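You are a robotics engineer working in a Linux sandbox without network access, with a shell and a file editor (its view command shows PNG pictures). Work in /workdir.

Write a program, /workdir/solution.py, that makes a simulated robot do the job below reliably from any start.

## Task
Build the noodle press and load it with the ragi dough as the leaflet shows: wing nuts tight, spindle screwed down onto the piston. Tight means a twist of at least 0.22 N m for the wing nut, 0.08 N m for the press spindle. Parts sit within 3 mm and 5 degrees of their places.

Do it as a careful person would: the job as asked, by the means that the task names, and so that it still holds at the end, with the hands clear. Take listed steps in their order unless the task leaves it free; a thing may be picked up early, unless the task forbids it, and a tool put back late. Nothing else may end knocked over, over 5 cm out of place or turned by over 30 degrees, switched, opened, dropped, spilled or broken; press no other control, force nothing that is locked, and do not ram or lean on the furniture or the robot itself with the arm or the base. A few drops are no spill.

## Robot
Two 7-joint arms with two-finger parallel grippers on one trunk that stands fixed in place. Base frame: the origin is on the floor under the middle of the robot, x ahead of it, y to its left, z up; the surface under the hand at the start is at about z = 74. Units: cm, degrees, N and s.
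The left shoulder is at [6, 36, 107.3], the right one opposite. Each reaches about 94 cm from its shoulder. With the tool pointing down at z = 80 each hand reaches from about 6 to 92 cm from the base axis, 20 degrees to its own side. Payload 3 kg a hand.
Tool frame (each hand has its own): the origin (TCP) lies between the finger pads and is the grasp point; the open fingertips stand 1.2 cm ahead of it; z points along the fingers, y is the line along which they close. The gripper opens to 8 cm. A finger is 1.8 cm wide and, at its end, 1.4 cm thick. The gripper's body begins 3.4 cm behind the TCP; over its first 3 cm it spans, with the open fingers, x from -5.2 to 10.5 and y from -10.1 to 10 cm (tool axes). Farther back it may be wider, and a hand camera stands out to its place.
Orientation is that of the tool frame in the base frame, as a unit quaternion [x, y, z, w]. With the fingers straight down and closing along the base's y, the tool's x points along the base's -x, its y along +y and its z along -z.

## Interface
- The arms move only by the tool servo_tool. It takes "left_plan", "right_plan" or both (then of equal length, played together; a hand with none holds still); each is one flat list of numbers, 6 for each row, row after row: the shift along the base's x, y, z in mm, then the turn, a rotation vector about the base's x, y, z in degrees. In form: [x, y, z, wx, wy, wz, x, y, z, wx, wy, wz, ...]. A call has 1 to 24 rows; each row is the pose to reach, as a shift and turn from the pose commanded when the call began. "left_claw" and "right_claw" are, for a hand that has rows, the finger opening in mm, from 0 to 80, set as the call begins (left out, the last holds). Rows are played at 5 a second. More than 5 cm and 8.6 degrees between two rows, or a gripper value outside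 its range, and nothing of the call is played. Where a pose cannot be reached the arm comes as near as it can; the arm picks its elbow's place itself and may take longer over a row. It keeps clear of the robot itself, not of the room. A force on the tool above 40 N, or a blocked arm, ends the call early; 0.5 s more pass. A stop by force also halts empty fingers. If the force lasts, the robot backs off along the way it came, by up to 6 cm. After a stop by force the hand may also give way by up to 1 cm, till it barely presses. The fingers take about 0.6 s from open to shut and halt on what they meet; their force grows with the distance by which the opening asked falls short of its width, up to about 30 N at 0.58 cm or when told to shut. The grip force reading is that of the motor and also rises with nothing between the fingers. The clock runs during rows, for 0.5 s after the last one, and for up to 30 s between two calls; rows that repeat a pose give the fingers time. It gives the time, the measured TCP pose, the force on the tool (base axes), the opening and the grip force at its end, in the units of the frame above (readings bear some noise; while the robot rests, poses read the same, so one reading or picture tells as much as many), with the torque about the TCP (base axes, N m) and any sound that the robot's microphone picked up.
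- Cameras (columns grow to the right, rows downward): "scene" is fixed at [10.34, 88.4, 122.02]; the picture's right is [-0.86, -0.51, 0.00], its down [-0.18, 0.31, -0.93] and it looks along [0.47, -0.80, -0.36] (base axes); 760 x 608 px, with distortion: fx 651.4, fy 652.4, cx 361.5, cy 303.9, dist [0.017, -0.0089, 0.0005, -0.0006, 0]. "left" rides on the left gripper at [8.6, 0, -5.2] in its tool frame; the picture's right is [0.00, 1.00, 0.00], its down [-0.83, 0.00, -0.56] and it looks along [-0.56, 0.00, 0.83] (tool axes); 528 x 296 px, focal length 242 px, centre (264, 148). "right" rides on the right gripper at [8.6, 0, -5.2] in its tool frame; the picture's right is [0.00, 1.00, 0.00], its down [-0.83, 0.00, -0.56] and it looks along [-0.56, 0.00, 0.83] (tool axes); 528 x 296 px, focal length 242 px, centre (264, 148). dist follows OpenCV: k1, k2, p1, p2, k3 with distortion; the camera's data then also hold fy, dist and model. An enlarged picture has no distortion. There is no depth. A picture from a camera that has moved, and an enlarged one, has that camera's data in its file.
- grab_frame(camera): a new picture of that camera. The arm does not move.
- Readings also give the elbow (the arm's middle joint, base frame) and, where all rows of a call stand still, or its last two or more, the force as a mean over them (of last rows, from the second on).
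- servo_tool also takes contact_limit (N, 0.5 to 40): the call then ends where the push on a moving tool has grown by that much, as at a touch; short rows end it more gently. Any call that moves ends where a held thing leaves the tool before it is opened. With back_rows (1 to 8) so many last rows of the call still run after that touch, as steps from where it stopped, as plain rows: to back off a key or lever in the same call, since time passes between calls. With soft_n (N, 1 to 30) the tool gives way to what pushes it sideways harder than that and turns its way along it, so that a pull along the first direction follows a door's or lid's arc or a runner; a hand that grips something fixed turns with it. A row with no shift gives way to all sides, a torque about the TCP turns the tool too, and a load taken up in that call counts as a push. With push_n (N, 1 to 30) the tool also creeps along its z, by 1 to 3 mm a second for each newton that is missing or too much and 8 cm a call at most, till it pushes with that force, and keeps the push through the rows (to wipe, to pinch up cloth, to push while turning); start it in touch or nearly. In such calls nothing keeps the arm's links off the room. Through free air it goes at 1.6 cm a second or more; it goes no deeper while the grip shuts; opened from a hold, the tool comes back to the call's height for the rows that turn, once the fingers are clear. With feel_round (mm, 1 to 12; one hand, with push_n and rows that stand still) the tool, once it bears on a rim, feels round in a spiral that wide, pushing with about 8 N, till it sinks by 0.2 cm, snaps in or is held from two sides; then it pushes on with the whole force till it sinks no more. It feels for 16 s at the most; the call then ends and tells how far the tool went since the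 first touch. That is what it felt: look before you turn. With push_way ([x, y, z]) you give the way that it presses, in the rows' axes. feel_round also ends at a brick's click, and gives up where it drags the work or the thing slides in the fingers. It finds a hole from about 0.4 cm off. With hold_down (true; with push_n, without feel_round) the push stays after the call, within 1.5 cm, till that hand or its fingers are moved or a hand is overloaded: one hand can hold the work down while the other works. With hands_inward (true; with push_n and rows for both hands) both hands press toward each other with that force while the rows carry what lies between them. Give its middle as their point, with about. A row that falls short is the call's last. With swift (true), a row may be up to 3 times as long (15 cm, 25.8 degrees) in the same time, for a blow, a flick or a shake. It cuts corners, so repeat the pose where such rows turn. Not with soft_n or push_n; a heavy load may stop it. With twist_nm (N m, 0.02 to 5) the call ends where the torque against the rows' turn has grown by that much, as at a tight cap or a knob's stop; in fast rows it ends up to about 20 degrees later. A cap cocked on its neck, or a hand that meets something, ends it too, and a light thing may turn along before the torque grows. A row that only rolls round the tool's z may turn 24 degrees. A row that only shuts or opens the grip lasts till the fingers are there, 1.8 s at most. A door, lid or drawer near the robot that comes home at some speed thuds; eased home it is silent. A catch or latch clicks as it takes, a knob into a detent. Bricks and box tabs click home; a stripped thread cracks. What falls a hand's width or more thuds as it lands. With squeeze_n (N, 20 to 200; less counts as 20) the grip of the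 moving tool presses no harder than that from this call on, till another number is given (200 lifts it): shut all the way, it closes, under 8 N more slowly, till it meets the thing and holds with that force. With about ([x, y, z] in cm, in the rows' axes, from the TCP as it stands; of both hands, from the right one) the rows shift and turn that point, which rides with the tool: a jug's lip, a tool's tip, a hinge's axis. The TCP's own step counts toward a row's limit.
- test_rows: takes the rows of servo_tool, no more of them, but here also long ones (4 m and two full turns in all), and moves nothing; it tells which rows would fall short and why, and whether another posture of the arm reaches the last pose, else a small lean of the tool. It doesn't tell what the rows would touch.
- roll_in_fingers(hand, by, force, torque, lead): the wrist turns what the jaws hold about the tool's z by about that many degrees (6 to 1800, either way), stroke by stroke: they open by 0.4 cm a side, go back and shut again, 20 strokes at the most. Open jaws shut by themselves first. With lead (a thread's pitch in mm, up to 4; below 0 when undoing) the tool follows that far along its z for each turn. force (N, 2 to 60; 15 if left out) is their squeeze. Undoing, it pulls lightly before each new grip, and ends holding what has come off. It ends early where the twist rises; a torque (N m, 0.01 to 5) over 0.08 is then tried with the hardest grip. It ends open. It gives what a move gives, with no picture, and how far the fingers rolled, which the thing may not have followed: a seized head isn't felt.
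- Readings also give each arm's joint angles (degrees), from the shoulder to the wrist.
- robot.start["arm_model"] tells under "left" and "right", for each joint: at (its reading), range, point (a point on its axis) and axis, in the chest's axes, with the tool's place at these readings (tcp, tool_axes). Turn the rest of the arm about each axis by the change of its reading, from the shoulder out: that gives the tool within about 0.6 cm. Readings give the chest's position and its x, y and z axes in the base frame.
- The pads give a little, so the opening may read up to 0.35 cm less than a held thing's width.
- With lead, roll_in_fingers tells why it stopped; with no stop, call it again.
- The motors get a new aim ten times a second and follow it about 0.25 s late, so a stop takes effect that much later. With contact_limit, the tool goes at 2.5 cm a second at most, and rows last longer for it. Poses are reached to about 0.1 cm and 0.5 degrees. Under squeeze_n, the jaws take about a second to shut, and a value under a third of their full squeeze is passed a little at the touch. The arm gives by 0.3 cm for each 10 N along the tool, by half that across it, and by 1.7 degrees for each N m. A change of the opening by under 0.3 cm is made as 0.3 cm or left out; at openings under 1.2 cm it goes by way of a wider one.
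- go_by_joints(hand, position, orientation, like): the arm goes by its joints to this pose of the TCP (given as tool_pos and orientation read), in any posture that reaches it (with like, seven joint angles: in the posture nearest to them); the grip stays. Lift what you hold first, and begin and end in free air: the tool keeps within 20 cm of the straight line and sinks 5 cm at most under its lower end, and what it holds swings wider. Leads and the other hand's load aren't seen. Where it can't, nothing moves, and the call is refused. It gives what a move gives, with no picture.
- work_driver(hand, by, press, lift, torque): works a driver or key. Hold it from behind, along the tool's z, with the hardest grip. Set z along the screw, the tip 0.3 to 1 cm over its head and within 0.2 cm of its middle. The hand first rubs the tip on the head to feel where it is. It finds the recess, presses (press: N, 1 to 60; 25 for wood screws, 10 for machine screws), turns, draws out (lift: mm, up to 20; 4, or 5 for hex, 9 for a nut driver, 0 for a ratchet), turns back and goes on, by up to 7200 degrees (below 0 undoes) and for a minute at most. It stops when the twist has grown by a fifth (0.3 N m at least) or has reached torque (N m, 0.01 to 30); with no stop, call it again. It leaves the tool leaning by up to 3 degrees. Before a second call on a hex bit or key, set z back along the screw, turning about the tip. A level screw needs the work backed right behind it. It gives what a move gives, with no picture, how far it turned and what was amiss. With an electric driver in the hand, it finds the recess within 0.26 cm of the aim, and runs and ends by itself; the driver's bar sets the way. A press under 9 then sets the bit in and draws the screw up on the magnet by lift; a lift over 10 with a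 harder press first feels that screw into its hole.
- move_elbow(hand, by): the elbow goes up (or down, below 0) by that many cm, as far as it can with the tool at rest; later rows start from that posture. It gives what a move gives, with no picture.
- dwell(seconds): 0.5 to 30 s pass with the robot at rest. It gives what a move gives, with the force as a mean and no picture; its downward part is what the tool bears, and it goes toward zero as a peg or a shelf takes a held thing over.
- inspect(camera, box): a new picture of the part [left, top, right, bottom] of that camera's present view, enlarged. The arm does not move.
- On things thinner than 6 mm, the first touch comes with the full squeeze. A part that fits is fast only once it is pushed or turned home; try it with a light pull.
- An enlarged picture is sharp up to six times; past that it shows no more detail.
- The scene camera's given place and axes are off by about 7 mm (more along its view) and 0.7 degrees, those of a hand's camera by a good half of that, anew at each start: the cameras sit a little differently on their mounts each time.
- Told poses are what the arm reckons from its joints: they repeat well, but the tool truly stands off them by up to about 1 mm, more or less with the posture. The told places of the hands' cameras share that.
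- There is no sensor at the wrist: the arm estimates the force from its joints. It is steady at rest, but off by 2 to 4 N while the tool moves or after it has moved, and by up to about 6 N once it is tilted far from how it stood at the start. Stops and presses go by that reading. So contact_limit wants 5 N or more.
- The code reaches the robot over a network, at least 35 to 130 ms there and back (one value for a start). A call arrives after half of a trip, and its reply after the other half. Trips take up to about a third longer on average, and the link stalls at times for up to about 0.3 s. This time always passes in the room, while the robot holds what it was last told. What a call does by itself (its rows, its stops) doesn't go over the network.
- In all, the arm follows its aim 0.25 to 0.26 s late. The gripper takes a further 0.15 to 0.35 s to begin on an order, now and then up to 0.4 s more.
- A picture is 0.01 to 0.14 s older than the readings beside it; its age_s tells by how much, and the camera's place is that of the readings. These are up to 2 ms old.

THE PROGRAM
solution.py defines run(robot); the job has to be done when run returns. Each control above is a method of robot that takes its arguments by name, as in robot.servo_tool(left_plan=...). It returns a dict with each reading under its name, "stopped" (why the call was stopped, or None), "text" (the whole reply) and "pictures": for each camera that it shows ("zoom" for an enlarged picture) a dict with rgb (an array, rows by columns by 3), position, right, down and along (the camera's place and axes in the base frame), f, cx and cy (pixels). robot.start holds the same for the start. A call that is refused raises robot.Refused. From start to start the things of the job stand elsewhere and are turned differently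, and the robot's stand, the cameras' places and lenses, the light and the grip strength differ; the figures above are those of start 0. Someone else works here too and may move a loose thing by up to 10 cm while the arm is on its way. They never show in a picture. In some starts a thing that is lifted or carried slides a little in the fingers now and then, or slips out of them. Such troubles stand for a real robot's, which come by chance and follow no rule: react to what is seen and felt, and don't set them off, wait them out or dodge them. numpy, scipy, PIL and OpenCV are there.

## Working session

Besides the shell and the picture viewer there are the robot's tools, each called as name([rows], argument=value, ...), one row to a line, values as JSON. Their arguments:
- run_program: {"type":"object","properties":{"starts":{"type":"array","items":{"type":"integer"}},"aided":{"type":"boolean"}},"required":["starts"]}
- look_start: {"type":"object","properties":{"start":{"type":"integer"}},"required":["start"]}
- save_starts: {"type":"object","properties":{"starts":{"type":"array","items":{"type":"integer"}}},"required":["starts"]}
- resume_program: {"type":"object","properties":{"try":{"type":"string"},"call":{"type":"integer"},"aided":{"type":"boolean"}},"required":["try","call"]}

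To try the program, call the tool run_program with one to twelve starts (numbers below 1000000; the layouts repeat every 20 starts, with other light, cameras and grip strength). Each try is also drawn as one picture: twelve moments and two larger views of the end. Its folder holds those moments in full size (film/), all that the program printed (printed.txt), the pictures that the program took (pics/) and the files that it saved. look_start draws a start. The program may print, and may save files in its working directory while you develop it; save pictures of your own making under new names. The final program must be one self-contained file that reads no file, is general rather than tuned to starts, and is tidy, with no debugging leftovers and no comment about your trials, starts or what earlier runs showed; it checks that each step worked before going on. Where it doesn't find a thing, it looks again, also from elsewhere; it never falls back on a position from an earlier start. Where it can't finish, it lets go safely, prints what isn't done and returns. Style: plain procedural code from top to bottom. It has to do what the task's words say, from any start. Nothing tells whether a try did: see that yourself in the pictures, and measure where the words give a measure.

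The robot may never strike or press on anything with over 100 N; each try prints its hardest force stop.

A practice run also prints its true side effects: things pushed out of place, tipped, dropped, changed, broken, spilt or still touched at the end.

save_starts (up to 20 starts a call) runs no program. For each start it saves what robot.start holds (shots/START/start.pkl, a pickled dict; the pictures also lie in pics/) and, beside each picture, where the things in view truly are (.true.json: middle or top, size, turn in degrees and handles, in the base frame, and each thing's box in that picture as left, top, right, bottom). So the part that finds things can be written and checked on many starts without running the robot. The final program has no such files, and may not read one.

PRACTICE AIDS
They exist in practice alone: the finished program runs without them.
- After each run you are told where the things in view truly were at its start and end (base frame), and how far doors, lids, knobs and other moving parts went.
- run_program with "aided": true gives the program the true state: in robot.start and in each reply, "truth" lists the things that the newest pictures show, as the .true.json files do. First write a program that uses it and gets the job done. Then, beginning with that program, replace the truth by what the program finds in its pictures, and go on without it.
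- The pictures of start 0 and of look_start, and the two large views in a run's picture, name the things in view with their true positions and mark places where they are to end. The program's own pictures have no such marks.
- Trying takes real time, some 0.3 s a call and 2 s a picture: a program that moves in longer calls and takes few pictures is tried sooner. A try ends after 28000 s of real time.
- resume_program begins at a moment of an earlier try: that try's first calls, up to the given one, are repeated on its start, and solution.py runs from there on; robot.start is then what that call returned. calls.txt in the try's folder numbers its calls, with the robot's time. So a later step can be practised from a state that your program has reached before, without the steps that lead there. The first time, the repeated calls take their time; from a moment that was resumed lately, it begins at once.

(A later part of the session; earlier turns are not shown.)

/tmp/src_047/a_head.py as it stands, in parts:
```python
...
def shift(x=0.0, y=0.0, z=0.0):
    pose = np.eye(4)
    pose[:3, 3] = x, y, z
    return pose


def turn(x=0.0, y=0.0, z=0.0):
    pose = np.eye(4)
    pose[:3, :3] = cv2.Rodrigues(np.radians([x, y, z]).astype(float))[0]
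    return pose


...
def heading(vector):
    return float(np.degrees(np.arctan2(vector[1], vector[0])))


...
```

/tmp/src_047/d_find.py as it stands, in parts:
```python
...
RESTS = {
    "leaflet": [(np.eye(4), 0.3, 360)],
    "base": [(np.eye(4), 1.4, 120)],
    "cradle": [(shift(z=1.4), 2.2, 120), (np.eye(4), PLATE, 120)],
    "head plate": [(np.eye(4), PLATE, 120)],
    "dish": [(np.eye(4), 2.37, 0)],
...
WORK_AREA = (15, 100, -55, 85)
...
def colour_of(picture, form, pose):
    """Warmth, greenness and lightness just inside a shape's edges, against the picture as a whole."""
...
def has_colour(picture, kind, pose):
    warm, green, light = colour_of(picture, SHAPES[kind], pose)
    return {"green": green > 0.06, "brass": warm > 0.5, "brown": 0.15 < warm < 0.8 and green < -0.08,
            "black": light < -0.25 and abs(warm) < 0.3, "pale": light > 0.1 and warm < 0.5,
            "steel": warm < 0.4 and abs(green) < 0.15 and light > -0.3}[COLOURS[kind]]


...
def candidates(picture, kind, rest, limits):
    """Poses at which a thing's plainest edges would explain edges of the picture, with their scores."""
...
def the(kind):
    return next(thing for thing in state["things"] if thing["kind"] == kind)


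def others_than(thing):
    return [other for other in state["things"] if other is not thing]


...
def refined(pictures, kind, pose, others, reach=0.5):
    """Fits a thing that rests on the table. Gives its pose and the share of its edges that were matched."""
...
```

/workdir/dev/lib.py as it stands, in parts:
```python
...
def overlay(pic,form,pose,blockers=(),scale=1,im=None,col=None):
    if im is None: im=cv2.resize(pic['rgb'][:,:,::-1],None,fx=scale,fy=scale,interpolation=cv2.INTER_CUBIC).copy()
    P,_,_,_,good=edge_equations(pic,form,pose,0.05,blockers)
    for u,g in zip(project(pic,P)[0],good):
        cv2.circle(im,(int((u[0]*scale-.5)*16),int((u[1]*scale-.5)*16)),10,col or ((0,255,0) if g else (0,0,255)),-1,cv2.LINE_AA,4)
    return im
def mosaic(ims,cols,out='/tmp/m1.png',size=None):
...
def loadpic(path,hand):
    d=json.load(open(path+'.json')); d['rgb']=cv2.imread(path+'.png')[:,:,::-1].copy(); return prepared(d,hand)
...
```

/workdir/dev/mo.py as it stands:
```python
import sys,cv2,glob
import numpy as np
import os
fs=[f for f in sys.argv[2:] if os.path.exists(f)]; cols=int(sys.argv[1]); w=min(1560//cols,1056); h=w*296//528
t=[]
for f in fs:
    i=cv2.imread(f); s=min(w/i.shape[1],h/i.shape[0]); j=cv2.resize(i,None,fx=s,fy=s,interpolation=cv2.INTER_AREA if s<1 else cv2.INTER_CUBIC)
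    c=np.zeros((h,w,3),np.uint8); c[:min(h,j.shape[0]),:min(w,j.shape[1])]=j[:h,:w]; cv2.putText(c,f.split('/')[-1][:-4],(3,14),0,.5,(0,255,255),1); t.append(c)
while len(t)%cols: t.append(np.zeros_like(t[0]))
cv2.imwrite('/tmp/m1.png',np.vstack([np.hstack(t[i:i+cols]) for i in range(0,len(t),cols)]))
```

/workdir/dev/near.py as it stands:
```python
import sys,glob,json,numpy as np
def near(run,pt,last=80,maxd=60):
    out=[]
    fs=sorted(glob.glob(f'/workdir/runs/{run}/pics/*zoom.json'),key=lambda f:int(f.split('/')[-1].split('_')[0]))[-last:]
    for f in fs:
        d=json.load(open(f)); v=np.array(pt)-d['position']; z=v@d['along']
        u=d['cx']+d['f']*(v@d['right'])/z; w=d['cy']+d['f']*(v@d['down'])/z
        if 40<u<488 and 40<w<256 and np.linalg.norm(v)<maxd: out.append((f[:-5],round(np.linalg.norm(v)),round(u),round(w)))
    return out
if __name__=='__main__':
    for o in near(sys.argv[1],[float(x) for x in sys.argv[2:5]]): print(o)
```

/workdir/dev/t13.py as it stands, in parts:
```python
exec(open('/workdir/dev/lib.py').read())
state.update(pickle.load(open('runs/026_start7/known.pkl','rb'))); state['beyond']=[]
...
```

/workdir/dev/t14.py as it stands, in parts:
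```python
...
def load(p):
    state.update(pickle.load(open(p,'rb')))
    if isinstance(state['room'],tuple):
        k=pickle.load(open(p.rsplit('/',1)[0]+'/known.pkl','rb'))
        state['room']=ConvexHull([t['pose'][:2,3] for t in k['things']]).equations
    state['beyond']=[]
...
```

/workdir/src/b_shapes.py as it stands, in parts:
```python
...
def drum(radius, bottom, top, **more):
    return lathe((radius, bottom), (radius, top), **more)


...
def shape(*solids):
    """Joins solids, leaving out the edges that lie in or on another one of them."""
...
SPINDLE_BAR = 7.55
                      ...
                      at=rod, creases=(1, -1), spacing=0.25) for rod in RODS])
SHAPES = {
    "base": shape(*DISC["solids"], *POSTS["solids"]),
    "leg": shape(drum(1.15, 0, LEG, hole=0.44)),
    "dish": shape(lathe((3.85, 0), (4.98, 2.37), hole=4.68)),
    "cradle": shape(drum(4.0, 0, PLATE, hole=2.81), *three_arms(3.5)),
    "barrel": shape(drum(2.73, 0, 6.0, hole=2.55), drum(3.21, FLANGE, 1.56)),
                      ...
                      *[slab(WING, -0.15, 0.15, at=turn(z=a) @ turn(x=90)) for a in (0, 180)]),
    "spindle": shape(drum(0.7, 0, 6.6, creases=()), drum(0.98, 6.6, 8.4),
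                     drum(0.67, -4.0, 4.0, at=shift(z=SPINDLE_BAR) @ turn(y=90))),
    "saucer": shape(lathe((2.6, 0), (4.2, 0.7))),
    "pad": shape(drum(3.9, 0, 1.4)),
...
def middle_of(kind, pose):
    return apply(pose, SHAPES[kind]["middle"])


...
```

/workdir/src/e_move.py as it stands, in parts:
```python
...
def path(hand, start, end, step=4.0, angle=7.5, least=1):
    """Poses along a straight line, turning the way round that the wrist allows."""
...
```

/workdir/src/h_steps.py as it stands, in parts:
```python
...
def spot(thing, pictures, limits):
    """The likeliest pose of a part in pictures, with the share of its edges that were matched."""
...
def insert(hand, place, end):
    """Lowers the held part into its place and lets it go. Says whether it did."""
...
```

```bash
cd /workdir && sed -n 300,610p src/h_steps.py; cat dev/dbg.py
```

```text
        if end is None:
            break
        if confirmed(hand, end):
            set_down(hand, end)
        if not state["held"]:
            return
    lower(hand, shift(z=state["table"] + 1.3 - aim(hand)[2, 3]) @ aim(hand), 0.6, (6,))
    thing["pose"] = tool(hand) @ state["grip"]
    let_go(hand, state["width"] + PLAY, 5)


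# ---------------------------------------------------------------- putting parts into the press

def standing():
    """The shapes and poses of the press as far as it is built, as they hide what is behind them."""
    return [(BARREL_WALL if thing["kind"] == "barrel" else SHAPES[thing["kind"]], thing["pose"])
            for thing in state["things"] if "place" in thing]


def note_press(pose):
    """Takes the base, and all that is built on it, to stand at this pose."""
    level = shift(*pose[:2, 3], the("base")["pose"][2, 3]) @ turn(z=heading(pose[:3, 0]))
    for thing in state["things"]:
        if "place" in thing:
            thing["pose"] = level @ thing["place"]


def search_press(pictures, guess, sweep):
    """Fits the press, as far as it is built, from a guess that is a little off and turned by up to sweep."""
    form = shape(*(placed(solid, thing["place"]) for thing in state["things"]
                   if "place" in thing and thing["kind"] not in (*FILLING, *THREADS) for solid in SHAPES[thing["kind"]]["solids"]))
    nudges = np.array([(x, y, 0) for x, y in product(np.linspace(-0.6, 0.6, 9), repeat=2)])
    turned = [best_shift(pictures, form, guess @ turn(z=yaw), nudges, 0.15) for yaw in np.arange(-sweep, sweep + 1, 2.0)]
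    return max((fit(pictures, form, pose, [0.5, 0.5, 0.1, 0.05, 0.05, 3], 0.3)
                for pose, _ in sorted(turned, key=share_of)[-3:]), key=share_of)


def sight_press(hand, point):
    """Fits the base anew from where the hand is, most closely round a point. Gives its pose, or None if it has moved."""
    known, load = the("base")["pose"], (SHAPES[state["held"]["kind"]], tool(hand) @ state["grip"])
    pictures = [photograph(hand), photograph(hand, point, 8)]
    for picture in pictures:
        picture["blockers"].append(load)
    pose, share = known, 0.0
    for offset in ((0, 0), (0.2, 0), (-0.2, 0), (0, 0.2), (0, -0.2), None):
        if share < 0.75:
            note_press(shift(*offset) @ known if offset else search_press(pictures, known, 8)[0])
            other = fit(pictures, SHAPES["base"], the("base")["pose"], [0.15, 0.15, 0.04, 0.03, 0.03, 0.5], 0.25,
                        blockers=standing()[1:])
            pose, share = max((pose, share), other, key=share_of)
    trace('press',desc(inverse(known)@pose),'%.2f'%share) #D
    overlay(pictures[1],[(SHAPES['base'],pose),load],'press',standing()[1:]) #D
    note_press(pose)
    return pose if share > 0.4 else None


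def look_for_press():
    """Finds the press again after it may have been moved."""
    known = the("base")["pose"]
    pictures = list(views_of(known[:3, 3] + [0, 0, 6], 44, ((0, 30), (45, 35), (-45, 35))))
    pose, share = search_press(pictures, known, 8)
    if share < 0.6:
        rough = fit(pictures, DISC, slid(pictures, DISC, slid(pictures, DISC, known, 12), 1.5), [1, 1, 0.1, 0.1, 0.1, 0.01])[0]
        pose, share = max((pose, share), search_press(pictures, rough, 60), key=share_of)
    trace('look_for_press',desc(inverse(known)@pose),'%.2f'%share) #D
    note_press(pose)


def line_up(hand, place, end):
    """Brings the held part just over its place. Gives the tool pose that seats it, or None."""
    base, rise = the("base")["pose"], ENTRY[state["held"]["kind"]] - place[2, 3]
    if not carry(hand, shift(z=rise + 1.5) @ lined_up(base @ place, end)):
        return None
    base = sight_press(hand, apply(base @ place, [0, 0, rise]))
    if base is None:
        return None
    goal = lined_up(base @ place, end)
    move(hand, shift(z=rise + 0.4) @ goal)
    trace('err',(tool(hand)-goal)[:3,3]-[0,0,rise],rotation_vector(tool(hand)@inverse(goal))) #D
    return goal


def centre_in_mouth(hand):
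    """Shifts the held part into the very middle of the barrel's mouth, so that it falls clear of the wall."""
    kind, barrel, part = state["held"]["kind"], the("barrel")["pose"] @ shift(z=6), tool(hand) @ state["grip"]
    picture = photograph(hand, barrel[:3, 3], 8)
    if kind == "die":
        part, _ = fit([picture], SHAPES[kind], part, [0.3, 0.3, 0.3, 1, 1, 1], 0.25, blockers=[(BARREL_WALL, the("barrel")["pose"])])
    seen, share = fit([picture], SHAPES["barrel"], the("barrel")["pose"], [0.3] * 6, 0.25, barrel,
                      [(SHAPES[kind], part), (SHAPES["cradle"], the("cradle")["pose"])])
    offset = (apply(seen, [0, 0, 6]) - middle_of(kind, part))[:2]
    trace('centre',kind,'part',(part-tool(hand)@state['grip'])[:3,3],'barrel',apply(seen,[0,0,6])-barrel[:3,3],'%.2f'%share,'offset',offset); overlay(picture,[(SHAPES[kind],part),(SHAPES['barrel'],seen)],'centre') #D
    goal = tool(hand)[:2, 3] + offset * (share > 0.6 and np.linalg.norm(offset) < 0.4)
    for _ in range(10):
        if np.linalg.norm(goal - tool(hand)[:2, 3]) > 0.04:
            play(hand, [shift(*0.6 * (goal - tool(hand)[:2, 3])) @ aim(hand)] * 2)
            trace('   left',goal-tool(hand)[:2,3]) #D


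def insert(hand, place, end):
    """Lowers the held part into its place and lets it go. Says whether it did."""
    kind = state["held"]["kind"]
    for _ in range(3):
        goal = line_up(hand, place, end)
        if goal is None:
            return False
        if thread_down(hand, raised(shift(z=0.05) @ goal, LOWEST.get(kind, 0)), goal[2, 3] + ENTRY[kind] - place[2, 3]):
            if kind in FILLING:
                centre_in_mouth(hand)
            let_go(hand, state["width"] + 1, state["table"] + ROD_TOP + 5 - tool(hand)[2, 3])
            return True
    return False


# ---------------------------------------------------------------- screwing parts in

# For threaded parts: the pitch, the twist to reach in N m, and how wide and how high the fingers
# go to get past the handle.
THREADS = {"wing nut": (0.125, 0.45, 5.4, 0.0), "spindle": (0.5, 0.3, 3.8, 2.2)}


def twist(hand):
    return state["reading"][hand + "_wrist_torque"][2]


def roll(hand, angle, sink, step, **options):
    """Turns the tool clockwise about its own axis while it sinks. Gives why it was stopped, or None."""
    start, count = aim(hand), int(np.ceil(abs(angle) / step))
    poses = [shift(z=-sink * t) @ start @ turn(z=angle * t) for t in np.arange(1, count + 1) / count]
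    return play(hand, poses, **options)


def start_thread(hand, place):
    """Turns the held part onto its thread until it holds against a light pull. Says whether it did."""
    kind = state["held"]["kind"]
    grip = grips(kind)[0][0]
    place = place @ turn(z=120 - wrist_turn(hand, the("base")["pose"] @ place @ grip))
    for _ in range(4):
        goal = line_up(hand, place, the("base")["pose"] @ place @ grip)
        if goal is None:
            return False
        entry = shift(z=ENTRY[kind] - place[2, 3]) @ goal
        lower(hand, shift(z=-0.4) @ entry, 0.1, (6, 8))
        show(hand,'touch %.2f'%(tool(hand)[2,3]-entry[2,3])) #D
        move(hand, shift(z=tool(hand)[2, 3] - 0.06 - goal[2, 3]) @ goal)
        for _ in range(2):
            roll(hand, 120, THREADS[kind][0] / 3, 8, twist_nm=0.6)
            show(hand,'turned %.2f'%(tool(hand)[2,3]-entry[2,3])) #D
        turned, level = aim(hand), tool(hand)[2, 3]
        move(hand, shift(z=level + 0.4 - turned[2, 3]) @ turned, step=0.1)
        show(hand,'pull %.2f'%(tool(hand)[2,3]-level)) #D
        if tool(hand)[2, 3] < level + 0.2:
            move(hand, turned)
            return True
    return False


def grip_anew(hand, kind, axis):
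    """Lets go, turns back by half a turn and grips again. Gives the twist that the open hand reads."""
    opening, lift = THREADS[kind][2:]
    set_fingers(hand, opening)
    play(hand, [pointing_down((*axis, aim(hand)[2, 3] + lift), heading(aim(hand)[:3, 1]) - 90)])
    roll(hand, -180, 0, 22.5)
    play(hand, [shift(z=-lift) @ aim(hand)] * 2)
    idle = twist(hand)
    set_fingers(hand, 0)
    return idle


def tighten(hand, wanted):
    """Turns on in small steps until the twist reads this much three times over. Says whether it did."""
    for _ in range(40):
        readings = [command("dwell", seconds=0.5)[hand + "_wrist_torque"][2] for _ in range(3)]
        trace('tighten',readings,'wanted %.2f yaw %.0f'%(wanted,wrist_turn(hand,aim(hand)))) #D
        if min(readings) > wanted:
            return True
        if wrist_turn(hand, aim(hand)) < -120:
            break
        roll(hand, 2.5, 0, 4)
    return False


def screw_home(hand, place):
    """Screws the held part down its thread and lets it go. Says whether it got tight, and did so at its place."""
    kind = state["held"]["kind"]
    pitch, wanted, opening, _ = THREADS[kind]
    lowest = (the("base")["pose"] @ place @ grips(kind)[0][0])[2, 3] - 0.1
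    axes, idle, tight = [tool(hand)[:2, 3]], 0.0, False
    for _ in range(int(3 * (ENTRY[kind] - place[2, 3]) / pitch) + 4):
        if wrist_turn(hand, aim(hand)) < -60:
            idle = grip_anew(hand, kind, np.mean(axes, 0))
        before, angle, left = tool(hand)[:2, 3], wrist_turn(hand, aim(hand)) + 90, aim(hand)[2, 3] - lowest
        stopped = roll(hand, angle, min(pitch * angle / 360, left), 15 if left > 2 * pitch else 9, twist_nm=wanted + 0.1)
        show(hand,'stroke left %.2f/%.2f j7 %.0f'%(aim(hand)[2,3]-lowest,tool(hand)[2,3]-lowest,state['reading'][hand+'_joint angles'][6])) #D
        axes += [before, tool(hand)[:2, 3]]
        tight = bool(stopped) and tighten(hand, idle + wanted)
        if tight:
            break
    home = tight and tool(hand)[2, 3] < lowest + 0.4 + pitch and gap(hand) > 1.2
    let_go(hand, opening, 5)
    return home


# ---------------------------------------------------------------- the job

def seen_in_place(hand, kind, place):
    seat = the("base")["pose"] @ place
    around = [(POSTS, the("base")["pose"]), *(item for item in standing()[1:] if item[0] is BARREL_WALL or kind not in FILLING)]
    for picture in chain([close_up(hand, kind, seat)], views_of(middle_of(kind, seat), 26, ((0, 3), (50, 25), (-50, 25)))):
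        pose, share = fit([picture], SHAPES[kind], seat, [0.15, 0.15, 0.1, 1, 1, 3], 0.35, blockers=around)
        trace('seated',kind,desc(inverse(seat)@pose),'%.2f'%share); overlay(picture,[(SHAPES[kind],pose)],'seated '+kind,around) #D
        if share > (0.8 if kind == "die" else 0.55) and not differs(pose, seat, 0.45, 5):
            return True
    return False


def seated(hand, kind, place):
    """Whether a part of this kind is seen to sit in its place, even if the press has shifted."""
    if seen_in_place(hand, kind, place):
        return True
    look_for_press()
    return seen_in_place(state["working"], kind, place)


def loose_parts(kind):
    return [thing for thing in state["things"] if thing["kind"] == kind and "place" not in thing]


def possible_moves(kind, seat):
    """Loose parts of a kind, each with a way to take it and whether that way ends at the seat. The best come first."""
    loose = sorted(loose_parts(kind), key=lambda thing: -distance(thing["pose"], seat))
    for thing in loose:
        if thing["pose"][2, 2] > 0.985:
            yield thing, route(kind, thing["pose"], seat, cloud_of(apart_from(thing))), True
    for thing in loose:
        yield thing, relay(thing, seat), False


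def next_move(kind, seat):
    """The best of the possible moves that the arm can really make, or None."""
    for _ in range(20):
        best = next((item for item in possible_moves(kind, seat) if item[1]), None)
        if best is None or confirmed(*best[1][:3]):
            return best
    return None


def install(kind, place):
    """Gets one part of this kind into its place in the press. Says whether it did."""
    for _ in range(12):
        seat = the("base")["pose"] @ place
        best = next_move(kind, seat)
        if best is None:
            if any(map(draw_out, loose_parts(kind))):
                continue
            return False
        thing, (hand, start, end, width), direct = best
        picked = pick(hand, thing, start, width)
        if picked and not direct and set_down(hand, end):
            continue
        if picked and direct and kind in THREADS:
            if start_thread(hand, place):
                thing.update(pose=the("base")["pose"] @ place, place=place)
                return screw_home(hand, place)
        elif picked and direct:
            done = insert(hand, place, end)
            fell_in = not state["held"] and distance(thing["pose"], seat) < 3
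            if (done or fell_in) and seated(hand, kind, place):
                thing.update(pose=the("base")["pose"] @ place, place=place)
                return True
            if done:
                thing["pose"] = seat
        if state["held"]:
            put_back(hand)
            look_for_press()
        if not look_for(thing):
            return False
    return False


def withdraw():
    """Sets down what is still held and takes both hands clear."""
    if state["held"]:
        put_back(state["working"])
    for hand in HANDS:
        park(hand)


def run(robot):
    state.update(robot=robot, reading=robot.start, lens=robot.start["pictures"], table=74.0, things=[], aim={}, beyond=[],
                 working=None, held=None, mount={hand: np.eye(4) for hand in HANDS})
    left = list(STEPS)
    try:
        if get_to_know():
            save('known') #D
            while left and install(*left[0]):
                left.pop(0)
                save('s%02d'%(16-len(left))); trace('=====',17-len(left),left[0][0] if left else 'end') #D
    except robot.Refused as refusal:
        print("The robot refused a call:", refusal)
    withdraw()
    print("Not done: " + ", ".join(kind for kind, _ in left) if left else "The press is built and loaded.")
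import pickle,time,sys,os
np.set_printoptions(precision=2,suppress=True,linewidth=200)
_log=[]
def trace(*a):
    with open('trace.txt','a') as f: print('[%d %.0f]'%(state.get('calls',0),state['reading']['clock']),*a,file=f)
def desc(p): return '%6.2f %6.2f %6.2f rv %s'%(*p[:3,3],np.round(rotation_vector(p),2))
_command=command
def command(name,**k):
    r=_command(name,**k); state['calls']=state.get('calls',0)+1
    if r.get('stopped'): trace('STOP',r['stopped'][:100])
    e=extra(r)
    if name not in('inspect','grab_frame') and e and 'every row is' not in e: trace('   >',name,e[:200])
    return r
def extra(r):
    return ' | '.join(l for l in r['text'].split('\n') if l and not l.startswith(('stopped in','left_','right_','left j','right j','chest','clock','truth','stops so far')))
def show(h,tag=''):
    r=state['reading']; p=tool(h)
    trace(tag,'p',p[:3,3],'rv',rotation_vector(p@np.diag([-1.,1,-1,1])),'F',r[h+'_ft_force'],'Tz',r[h+'_wrist_torque'][2],'gap',r[h+'_finger_gap'],r[h+'_finger_force'])
def save(name):
    pickle.dump({k:v for k,v in state.items() if k not in('robot','lens')},open(name+'.pkl','wb')); trace('saved',name,'at call',state['calls'])
def restore(robot,path):
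    state.update(pickle.load(open(path,'rb'))); state['robot']=robot
    state['lens']={h:dict(rgb=np.zeros((296,528,3)),f=241.9,cx=264,cy=148) for h in HANDS}
    if os.path.exists(os.path.dirname(path)+'/pics/000_left.json'):
        import json
        for h in HANDS: state['lens'][h]['f']=json.load(open(os.path.dirname(path)+f'/pics/000_{h}.json'))['f']
def overlay(pic,items,name,blockers=()):
    im=cv2.resize(pic['rgb'][:,:,::-1],None,fx=2,fy=2,interpolation=cv2.INTER_CUBIC).copy()
    for form,pose in items:
        P,_,_,_,good=edge_equations(pic,form,pose,0.05,[b for b in [*items,*blockers] if b[1] is not pose])
        for u,g in zip(project(pic,P)[0],good):
            cv2.circle(im,(int((u[0]*2-.5)*16),int((u[1]*2-.5)*16)),14,(0,255,0) if g else (0,0,255),-1,cv2.LINE_AA,4)
    cv2.imwrite('o%04d_%s.jpg'%(state['calls'],name.replace(' ','_')),im)
NAMES={'press base':'base','steel noodle dish':'dish','barrel cradle':'cradle','head plate':'head plate','press barrel':'barrel','noodle die':'die','ragi dough':'dough','brass piston':'piston','black press leg':'leg','steel press sleeve':'sleeve','wing nut':'wing nut','press spindle':'spindle'}
_command2=command
def command(name,**k):
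    r=_command2(name,**k)
    if r.get('truth'): state['truth']=r['truth']
    return r
def true_error(kind,pose,frame):
    if 'truth' not in state: return ''
    mid=apply(pose,SHAPES[kind]['middle'])
    ts=[t for t in state['truth'] if NAMES.get(t.get('name'))==kind]
    if not ts: return 'no truth'
    t=min(ts,key=lambda t:np.linalg.norm(t['centre']-mid))
    return 'TRUE err %s in tool %s tilt %s/%.1f'%((t['centre']-mid)@frame[:3,:3],apply(inverse(frame),t['centre']),t.get('tilt'),lean(pose))

_look_for=look_for
def look_for(thing):
    near=thing['pose'][:3,3].copy()
    r=_look_for(thing)
    trace('LOOKED',thing['kind'],r,'near',near,'est',apply(thing['pose'],SHAPES[thing['kind']]['middle']),'%.0f'%lean(thing['pose']),[(t['centre'],t.get('tilt')) for t in state.get('truth',[]) if NAMES.get(t.get('name'))==thing['kind']])
    return r

_command3=command
def command(name,**k):
    r=_command3(name,**k)
    seen=state.setdefault('seen',{})
    for t in r.get('truth') or []:
        key=t.get('id') or t.get('name'); c=np.array(t['centre'])
        old=seen.setdefault(key,[])
        if not any(np.linalg.norm(c-o)<1.0 for o in old):
            held=state.get('held')
            n=COUNTS.get(NAMES.get(t.get('name')),1)
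            if len(old)>=n and not (held and held['kind']==NAMES.get(t.get('name'))) and not (state['things'] and np.linalg.norm(c[:2]-the('base')['pose'][:2,3])<8): trace('MOVED',key,c,t.get('tilt'),'was',old[:3])
            old.append(c)
    return r
```

```bash
cd /workdir && cat dev/t23.py; sed -n 1,60p dev/t14.py; python dev/mo.py 3 runs/049_start42/pics/719_zoom.png runs/049_start42/pics/722_zoom.png runs/049_start42/pics/793_zoom.png; grep -n -i "spindle" runs/049_start42/trace.txt | tail -30
```

```text
exec(open('dev/t14.py').read().split("if __name__")[0])
def trace(*a): print(*a)
load('runs/047_start27/s14.pkl'); base=the('base')['pose'].copy()
pics=[loadpic('runs/047_start27/pics/%d_zoom'%n,h) for n,h in ((957,'left'),(960,'left'),(965,'left'))]
def views_of(*a): return pics
rng=np.random.default_rng(0)
for off,rot in ((0,0),(0.4,3),(0.5,-7),(3,0),(9,0),(9,20),(6,-40)):
    note_press(shift(*unit(rng.normal(size=2))*off)@base@turn(z=rot)); t=time.time()
    look_for_press(); print('   ',off,rot,'error',desc(inverse(base)@the('base')['pose']),'%.1fs'%(time.time()-t))
form = shape(*(placed(solid, thing["place"]) for thing in state["things"] if "place" in thing and thing["kind"] not in (*FILLING, *THREADS) for solid in SHAPES[thing["kind"]]["solids"]))
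mosaic([overlay(p,form,the('base')['pose'],scale=2) for p in pics[:2]],1)
exec(open('dev/lib.py').read())
import copy
quiet=[]
def trace(*a): quiet.append(' '.join(map(str,a)))
def load(p):
    state.update(pickle.load(open(p,'rb')))
    if isinstance(state['room'],tuple):
        k=pickle.load(open(p.rsplit('/',1)[0]+'/known.pkl','rb'))
        state['room']=ConvexHull([t['pose'][:2,3] for t in k['things']]).equations
    state['beyond']=[]
def chain_of(kind,seat,only=None):
    for n in range(4):
        best=next((it for it in possible_moves(kind,seat) if it[1]),None)
        if best is None: return None
        th,(hand,start,end,width),direct=best
        if direct: return n
        grip=inverse(start)@th['pose']; pose=end@grip
        pose=stood(pose) if lean(pose)<45 else pose
        th['pose']=rested(kind,pose,middle_of(kind,pose)[:2])
    return None
if __name__=='__main__':
    rng=np.random.default_rng(int(sys.argv[1]))
    load('runs/031_start1/s14.pkl'); t=time.time(); print(chain_of('wing nut',the('base')['pose']@STEPS[15][1]),time.time()-t,quiet); 
    for trial in range(int(sys.argv[2])):
        quiet.clear()
        run_=rng.choice(['031_start2','031_start1','031_start2','028_start7'])
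        i=int(rng.choice([3,5,7,8,11,11,15,15,16]))
        if i==16: run_='031_start2'
        load(f'runs/{run_}/s{i-1:02d}.pkl'); kind,place=STEPS[i]
        th=[t for t in state['things'] if t['kind']==kind and 'place' not in t][0]
        base=the('base')['pose']
        while True:
            p=base[:2,3]+rng.uniform(-25,25,2)
            pose=shift(*p,74)@turn(z=rng.uniform(0,360))@RESTS[kind][0 if kind=='wing nut' else -1][0]
            if outside(p)<3 and cKDTree(cloud_of(others_than(th))).query(apply(pose,CLOUDS[kind]))[0].min()>0.25 and np.linalg.norm(p-base[:2,3])>9: break
        th['pose']=pose; t=time.time()
        n=chain_of(kind,base@place)
        print(run_[-6:],kind,p.round(0),'r %.1f'%np.linalg.norm(p-base[:2,3]),'near %.1f'%cKDTree(cloud_of(others_than(th))).query(apply(pose,CLOUDS[kind]))[0].min(),'->',n,'%.1fs'%(time.time()-t),'|'.join(q.split('[')[0][6+len(kind):] for q in quiet))
9:[107 149] spindle  36.83  51.98  74.91 rv [ -0.03   0.   122.79] 0.85
284:[626 896] ===== 16 spindle
285:[633 904] sight spindle  -0.11  -0.01  -0.02 rv [-0.01  0.02  0.2 ] 0.92
286:[635 907] sight spindle  -0.02  -0.05  -0.02 rv [-0.01 -0.01 -0.13] 0.85
288:[638 911] held spindle   0.00   0.02  -0.04 rv [0.36 0.31 0.08] 0.68 gap 1.89 no truth
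289:[640 912] held spindle   0.00  -0.01  -0.01 rv [-0.11 -0.28  0.37] 0.85 gap 1.89 no truth
290:[642 919] DROP spindle k 19/25 high 13 h 18 r 7.5
291:[656 938] spot find spindle [61.32 14.23 78.82] lean 0 0.14
292:[656 938] spot find spindle [64.98 11.4  75.  ] lean 88 0.06
293:[656 938] spot find_leaning spindle [48.15 20.06 91.27] lean 12 0.23
294:[656 938] spot find_leaning spindle [54.44 24.97 86.22] lean 28 0.20
295:[656 938] spot find_leaning spindle [65.99 22.87 78.  ] lean 26 0.12
296:[716 1017] spot find spindle [36.25  1.61 78.53] lean 0 0.18
297:[728 1041] spot find spindle [56.81 11.14 78.89] lean 0 0.08
298:[728 1041] spot find spindle [61.15  5.73 75.  ] lean 88 0.06
299:[728 1041] spot find spindle [64.74 12.53 75.02] lean 88 0.06
300:[728 1041] spot find_leaning spindle [47.52 24.33 87.78] lean 2 0.31
301:[728 1041] spot find_leaning spindle [58.28 21.62 82.78] lean 7 0.28
302:[728 1041] spot find_leaning spindle [53.88 24.39 85.48] lean 2 0.21
303:[788 1118] spot find spindle [36.82 51.59 75.17] lean 88 0.29
304:[848 1189] spot find spindle [65.47 20.89 74.86] lean 88 0.31
305:[862 1214] spot find spindle [65.74 24.38 74.73] lean 88 0.21
306:[862 1214] spot find spindle [62.01  7.72 74.98] lean 88 0.06
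307:[862 1214] spot find_leaning spindle [53.99 17.52 91.06] lean 11 0.25
308:[862 1214] spot find_leaning spindle [50.93 23.39 92.72] lean 25 0.21
309:[862 1214] spot find_leaning spindle [61.63 10.75 77.85] lean 90 0.13
310:[862 1214] LOOKED spindle False near [51.09 21.76 74.91] est [51.09 21.76 79.11] 0 []
311:[862 1214] RESULT spindle False
```

View /tmp/m1.png

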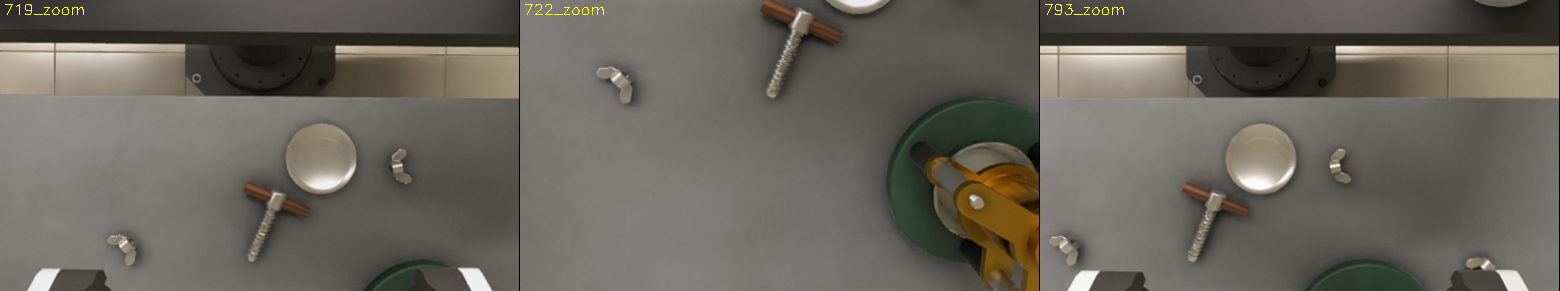

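```bash
cd /workdir && cat dev/lib.py | head -40; cat > dev/t24.py <<'E'
exec(open('dev/t14.py').read().split("if __name__")[0])
def trace(*a): print(*a)
load('runs/049_start42/s12.pkl')
pics=[loadpic('runs/049_start42/pics/%d_zoom'%n,'right') for n in (719,722,793)]
th=the('spindle'); others=[o for o in others_than(th)]
_hc=has_colour
def has_colour(p,k,pose):
    return True
ims=[]
for p in pics:
    c=candidates(p,'spindle',RESTS['spindle'][1],WORK_AREA)
    for s,pose in c[:3]: print('%.2f'%s,middle_of('spindle',pose),heading(pose[:3,2]),colour_of(p,SHAPES['spindle'],pose),_hc(p,'spindle',pose))
    pose=c[0][1]
    pose,share=refined([p],'spindle',pose,others); print('  fit',middle_of('spindle',pose),share,colour_of(p,SHAPES['spindle'],pose))
    ims.append(overlay(p,SHAPES['spindle'],pose,scale=2))
mosaic(ims[:2],1)
E
python dev/t24.py
```

```text
import sys,glob,pickle,json,time
import numpy as np
np.set_printoptions(precision=3,suppress=True,linewidth=200)
for _f in sorted(glob.glob('/workdir/src/*.py')): exec(compile(open(_f).read(),_f,'exec'))
state['mount']={h:np.eye(4) for h in HANDS}; state['table']=74.0; state['things']=[]
def overlay(pic,form,pose,blockers=(),scale=1,im=None,col=None):
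    if im is None: im=cv2.resize(pic['rgb'][:,:,::-1],None,fx=scale,fy=scale,interpolation=cv2.INTER_CUBIC).copy()
    P,_,_,_,good=edge_equations(pic,form,pose,0.05,blockers)
    for u,g in zip(project(pic,P)[0],good):
        cv2.circle(im,(int((u[0]*scale-.5)*16),int((u[1]*scale-.5)*16)),10,col or ((0,255,0) if g else (0,0,255)),-1,cv2.LINE_AA,4)
    return im
def mosaic(ims,cols,out='/tmp/m1.png',size=None):
    if size is None: size=(max(i.shape[1] for i in ims),max(i.shape[0] for i in ims))
    t=[]
    for i in ims:
        s=min(size[0]/i.shape[1],size[1]/i.shape[0])
        j=cv2.resize(i,None,fx=s,fy=s,interpolation=cv2.INTER_AREA if s<1 else cv2.INTER_CUBIC) if s!=1 else i
        c=np.zeros((size[1],size[0],3),np.uint8); c[:min(j.shape[0],size[1]),:min(j.shape[1],size[0])]=j[:size[1],:size[0]]; t.append(c)
    while len(t)%cols: t.append(np.zeros_like(t[0]))
    cv2.imwrite(out,np.vstack([np.hstack(t[i:i+cols]) for i in range(0,len(t),cols)]))
def desc(p): return '%6.2f %6.2f %6.2f rv %s'%(*p[:3,3],np.round(rotation_vector(p),2))
NAMES={'press base':'base','steel noodle dish':'dish','barrel cradle':'cradle','head plate':'head plate','press barrel':'barrel','noodle die':'die','ragi dough':'dough','brass piston':'piston','black press leg':'leg','steel press sleeve':'sleeve','wing nut':'wing nut'}
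import cv2
def loadpic(path,hand):
    d=json.load(open(path+'.json')); d['rgb']=cv2.imread(path+'.png')[:,:,::-1].copy(); return prepared(d,hand)
def trace(*a): print(*a)
0.67 [39.228  0.9   74.849] 158.65979828585142 [ 0.133 -0.044 -0.275] False
0.56 [37.828  1.3   74.849] 158.65979828585142 [ 0.005 -0.006 -0.127] False
0.44 [ 17.199 -11.119  74.849] 88.8494870400768 [ 0.028 -0.015 -0.444] False
  fit [39.321  0.896 74.881] 0.5724907063197026 [ 0.129 -0.045 -0.278]
0.63 [39.247  0.735 74.849] 158.65979828585142 [ 0.144 -0.044 -0.324] False
0.36 [48.434 16.572 74.849] -118.83710660550585 [-0.036  0.156 -0.629] False
0.36 [58.006 22.12  74.849] 63.463919314340565 [ 1.077 -0.271 -0.542] False
  fit [39.319  0.859 74.842] 0.6051502145922747 [ 0.138 -0.042 -0.437]
0.72 [39.428  0.687 74.849] 158.65979828585142 [ 0.148 -0.05  -0.122] False
0.60 [37.828  1.287 74.849] 158.65979828585142 [-0.001 -0.005 -0.095] False
0.44 [20.63  -0.903 74.849] 177.6989740801536 [ 0.07  -0.026 -0.366] False
  fit [39.312  0.855 74.838] 0.6319702602230484 [ 0.132 -0.043 -0.268]
```

View /tmp/m1.png

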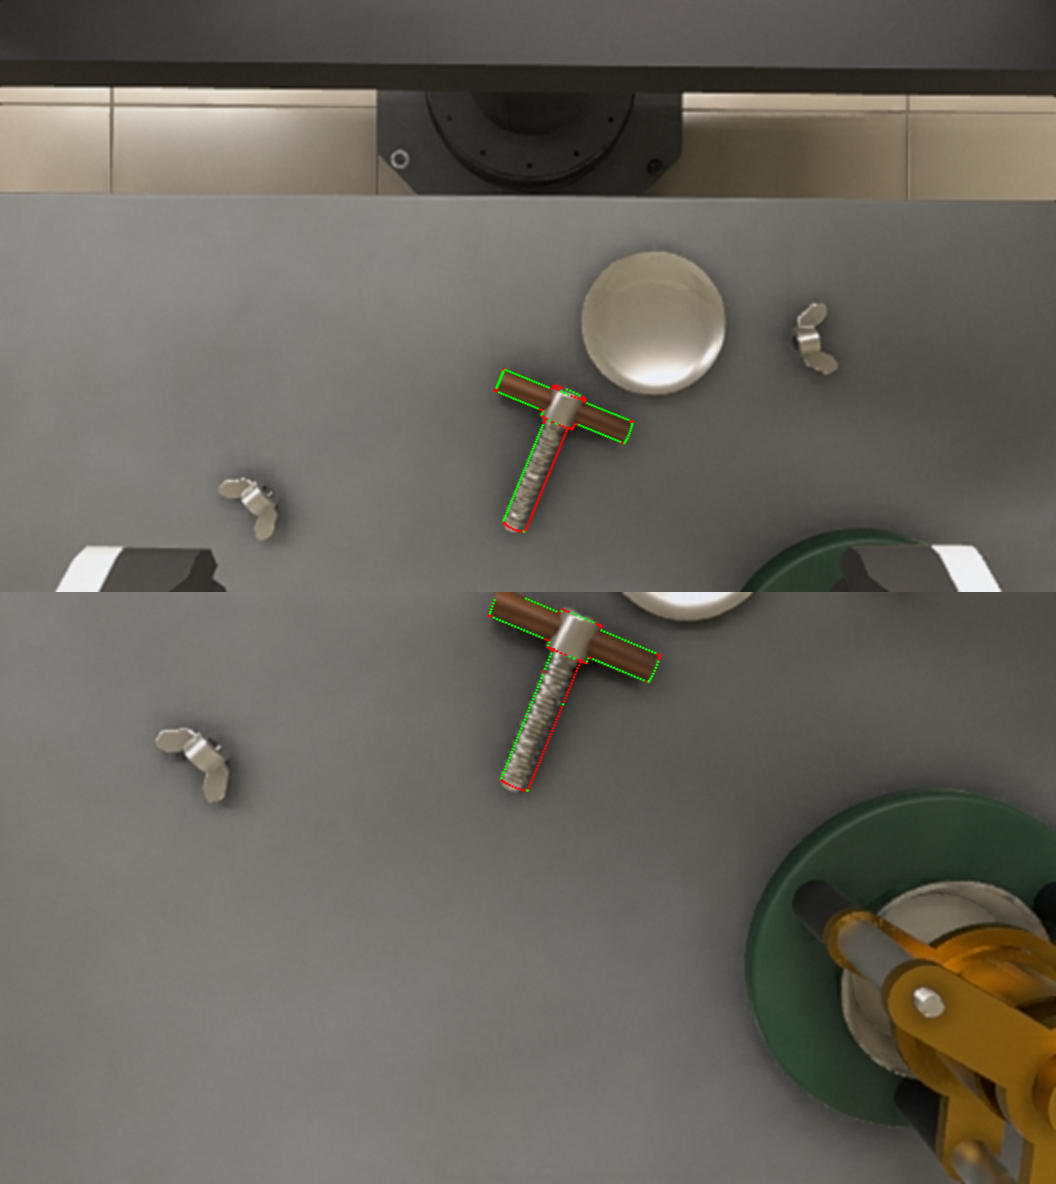

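```bash
cd /workdir && python dev/near.py 049_start49 51.5 -16.3 75; cat > dev/t25.py <<'E'
exec(open('dev/t14.py').read().split("if __name__")[0])
def trace(*a): print(*a)
load('runs/049_start42/s12.pkl')
pics=[loadpic('runs/049_start42/pics/%d_zoom'%n,'right') for n in (719,722,793)]
th=the('spindle'); others=[o for o in others_than(th)]
has_colour=lambda *a:True
pose0=candidates(pics[0],'spindle',RESTS['spindle'][1],WORK_AREA)[0][1]
for r in (0.5,0.55,0.6,0.65,0.7):
  for low in (0,-0.2):
    SHAPES['spindle']=shape(drum(r, low, 6.6, creases=()), drum(0.98, 6.6, 8.4),drum(0.67, -4.0, 4.0, at=shift(z=SPINDLE_BAR) @ turn(y=90)))
    print(r,low,[round(refined([p],'spindle',pose0,others)[1],2) for p in pics],refined(pics,'spindle',pose0,others)[1])
E
python dev/t25.py; ls runs/047_start30/o*spindle*
```

```text
('/workdir/runs/049_start49/pics/796_zoom', 46, 42, 69)
('/workdir/runs/049_start49/pics/805_zoom', 55, 88, 136)
('/workdir/runs/049_start49/pics/817_zoom', 46, 40, 70)
('/workdir/runs/049_start49/pics/833_zoom', 52, 134, 249)
('/workdir/runs/049_start49/pics/896_zoom', 53, 144, 256)
('/workdir/runs/049_start49/pics/907_zoom', 51, 100, 176)
('/workdir/runs/049_start49/pics/910_zoom', 50, 94, 42)
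('/workdir/runs/049_start49/pics/921_zoom', 49, 386, 43)
('/workdir/runs/049_start49/pics/924_zoom', 50, 382, 176)
('/workdir/runs/049_start49/pics/997_zoom', 47, 261, 42)
('/workdir/runs/049_start49/pics/1000_zoom', 48, 261, 177)
('/workdir/runs/049_start49/pics/1043_zoom', 49, 221, 176)
('/workdir/runs/049_start49/pics/1046_zoom', 47, 221, 43)
0.5 0 [0.74, 0.76, 0.74] 0.7321196358907672
0.5 -0.2 [0.76, 0.74, 0.78] 0.7625806451612903
0.55 0 [0.73, 0.74, 0.76] 0.741222366710013
0.55 -0.2 [0.75, 0.73, 0.79] 0.7574193548387097
0.6 0 [0.64, 0.68, 0.75] 0.6957087126137841
0.6 -0.2 [0.65, 0.69, 0.77] 0.7058064516129032
0.65 0 [0.59, 0.6, 0.64] 0.6070038910505836
0.65 -0.2 [0.61, 0.6, 0.65] 0.6293436293436293
0.7 0 [0.57, 0.57, 0.62] 0.5940337224383917
0.7 -0.2 [0.61, 0.6, 0.64] 0.6061776061776062
runs/047_start30/o0947_sight_spindle.jpg
runs/047_start30/o0949_sight_spindle.jpg
runs/047_start30/o0952_held_spindle.jpg
runs/047_start30/o0954_held_spindle.jpg
runs/047_start30/o0958_held_spindle.jpg
runs/047_start30/o1020_seated_spindle.jpg
```

```bash
cd /workdir && python dev/mo.py 2 runs/047_start30/o0949_sight_spindle.jpg runs/047_start30/o0958_held_spindle.jpg runs/047_start30/o1020_seated_spindle.jpg runs/049_start49/pics/805_zoom.png; python - <<'E'
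import json,glob
for f in glob.glob('/workdir/shots/0/pics/*scene.true.json')+glob.glob('/workdir/shots/0/*scene.true.json'):
    d=json.load(open(f))
    for t in (d if isinstance(d,list) else d.get('things',d)):
        if 'spindle' in str(t.get('name')): print(t)
E
```

```text
(no output)
```

View /tmp/m1.png

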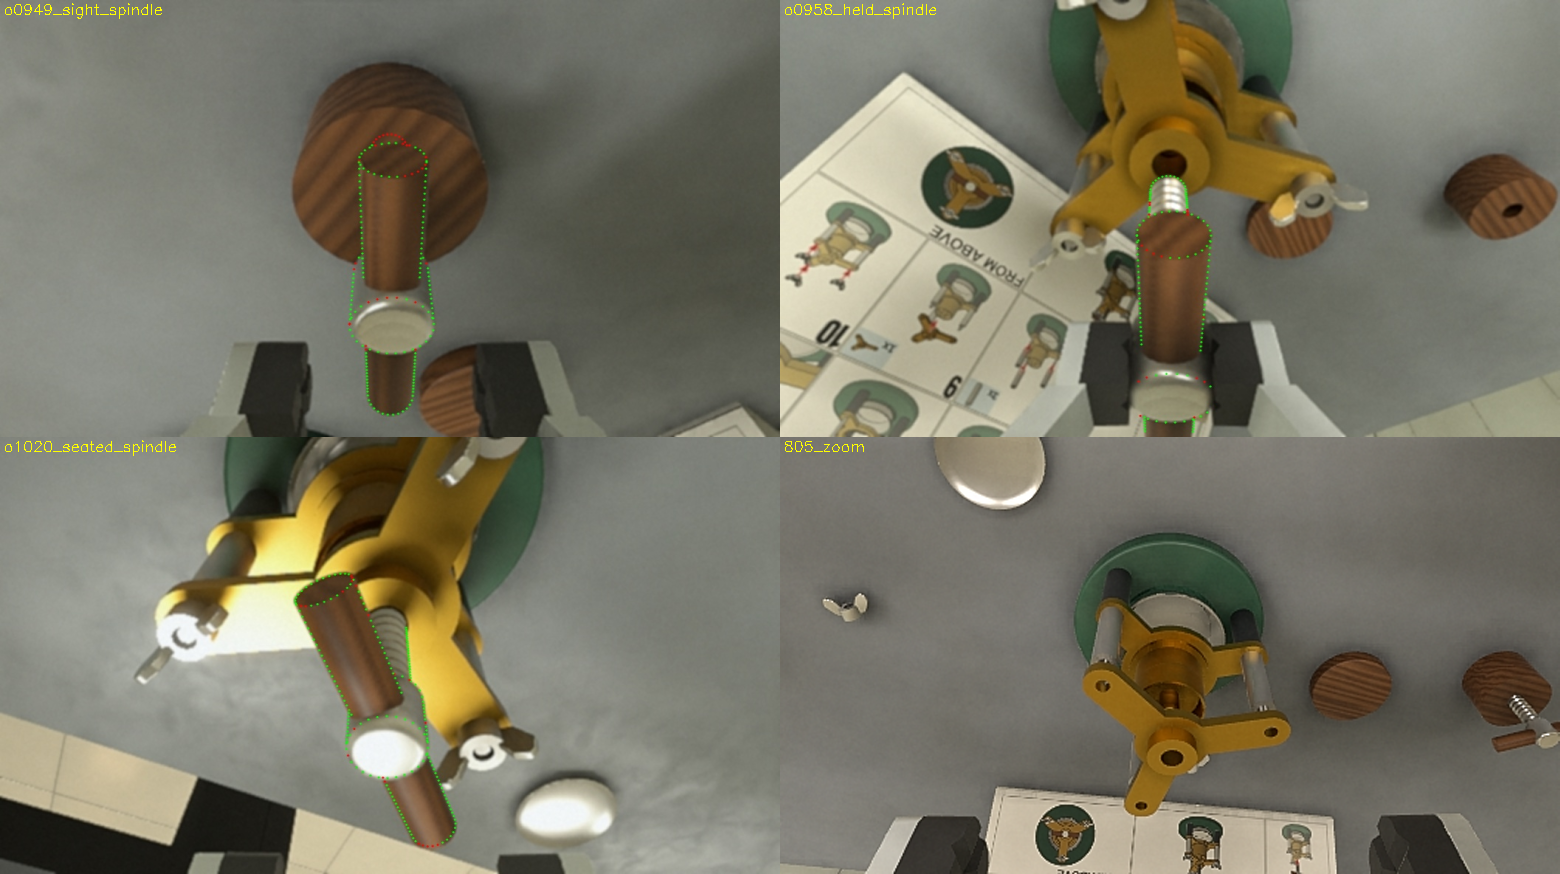

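```bash
cd /workdir && python - <<'E'
import sys; sys.path.insert(0,'/workdir/dev'); from sub import *
sub('b_shapes.py','''    "spindle": shape(drum(0.7, 0, 6.6, creases=()), drum(0.98, 6.6, 8.4),
                     drum(0.67, -4.0, 4.0, at=shift(z=SPINDLE_BAR) @ turn(y=90))),
''','''    "spindle": shape(drum(0.7, 0, 6.6, creases=(), spacing=0.6), drum(0.98, 6.6, 8.4), *HANDLE["solids"]),
''')
sub('b_shapes.py','''SHAPES = {
''','''HANDLE = shape(drum(0.67, -4.0, 4.0, at=shift(z=SPINDLE_BAR) @ turn(y=90)))
SHAPES = {
''')
sub('d_find.py','''colour_of(picture, SHAPES[kind], pose)''','''colour_of(picture, HANDLE if kind == "spindle" else SHAPES[kind], pose)''')
E
cat > dev/t25.py <<'E'
exec(open('dev/t14.py').read().split("if __name__")[0])
def trace(*a): print(*a)
load('runs/049_start42/s12.pkl')
pics=[loadpic('runs/049_start42/pics/%d_zoom'%n,'right') for n in (719,722,793)]
th=the('spindle'); th['missed']=[]
s,p=spot(th,pics,WORK_AREA); print(s,[colour_of(q,HANDLE,p) for q in pics])
load('runs/049_start49/s12.pkl')
pics=[loadpic('runs/049_start49/pics/%d_zoom'%n,'right') for n in (907,910,921,924,997,1000)]
th=the('spindle'); th['missed']=[]
s,p=spot(th,pics,WORK_AREA); print(s,[colour_of(q,HANDLE,p) for q in pics])
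mosaic([overlay(q,SHAPES['spindle'],p,scale=1.5) for q in pics[2:]],2)
E
python dev/t25.py
```

```text
spot find spindle [39.301  0.799 74.76 ] lean 88 0.63
spot find_leaning spindle [33.097  3.332 75.079] lean 87 0.66
spot find_leaning spindle [39.284  0.805 75.239] lean 84 0.65
spot find_leaning spindle [56.373 17.187 86.196] lean 24 0.50
0.6631205673758865 [array([ 0.465, -0.253, -0.395]), array([ 0.539, -0.288, -0.525]), array([ 0.455, -0.255, -0.391])]
spot find spindle [ 51.394 -16.244  74.861] lean 88 0.65
spot find spindle [ 44.882 -14.742  74.798] lean 88 0.58
spot find spindle [ 51.968 -50.919  78.999] lean 0 0.51
spot find_leaning spindle [ 51.364 -16.307  74.975] lean 88 0.68
spot find_leaning spindle [ 44.872 -14.729  75.203] lean 87 0.64
spot find_leaning spindle [44.092  2.867 91.748] lean 1 0.31
0.6756255792400371 [array([ 0.534, -0.293, -0.331]), array([ 0.517, -0.288, -0.392]), array([ 0.561, -0.296, -0.376]), array([ 0.56 , -0.305, -0.374]), array([ 0.575, -0.306, -0.37 ]), array([ 0.54 , -0.294, -0.341])]
```

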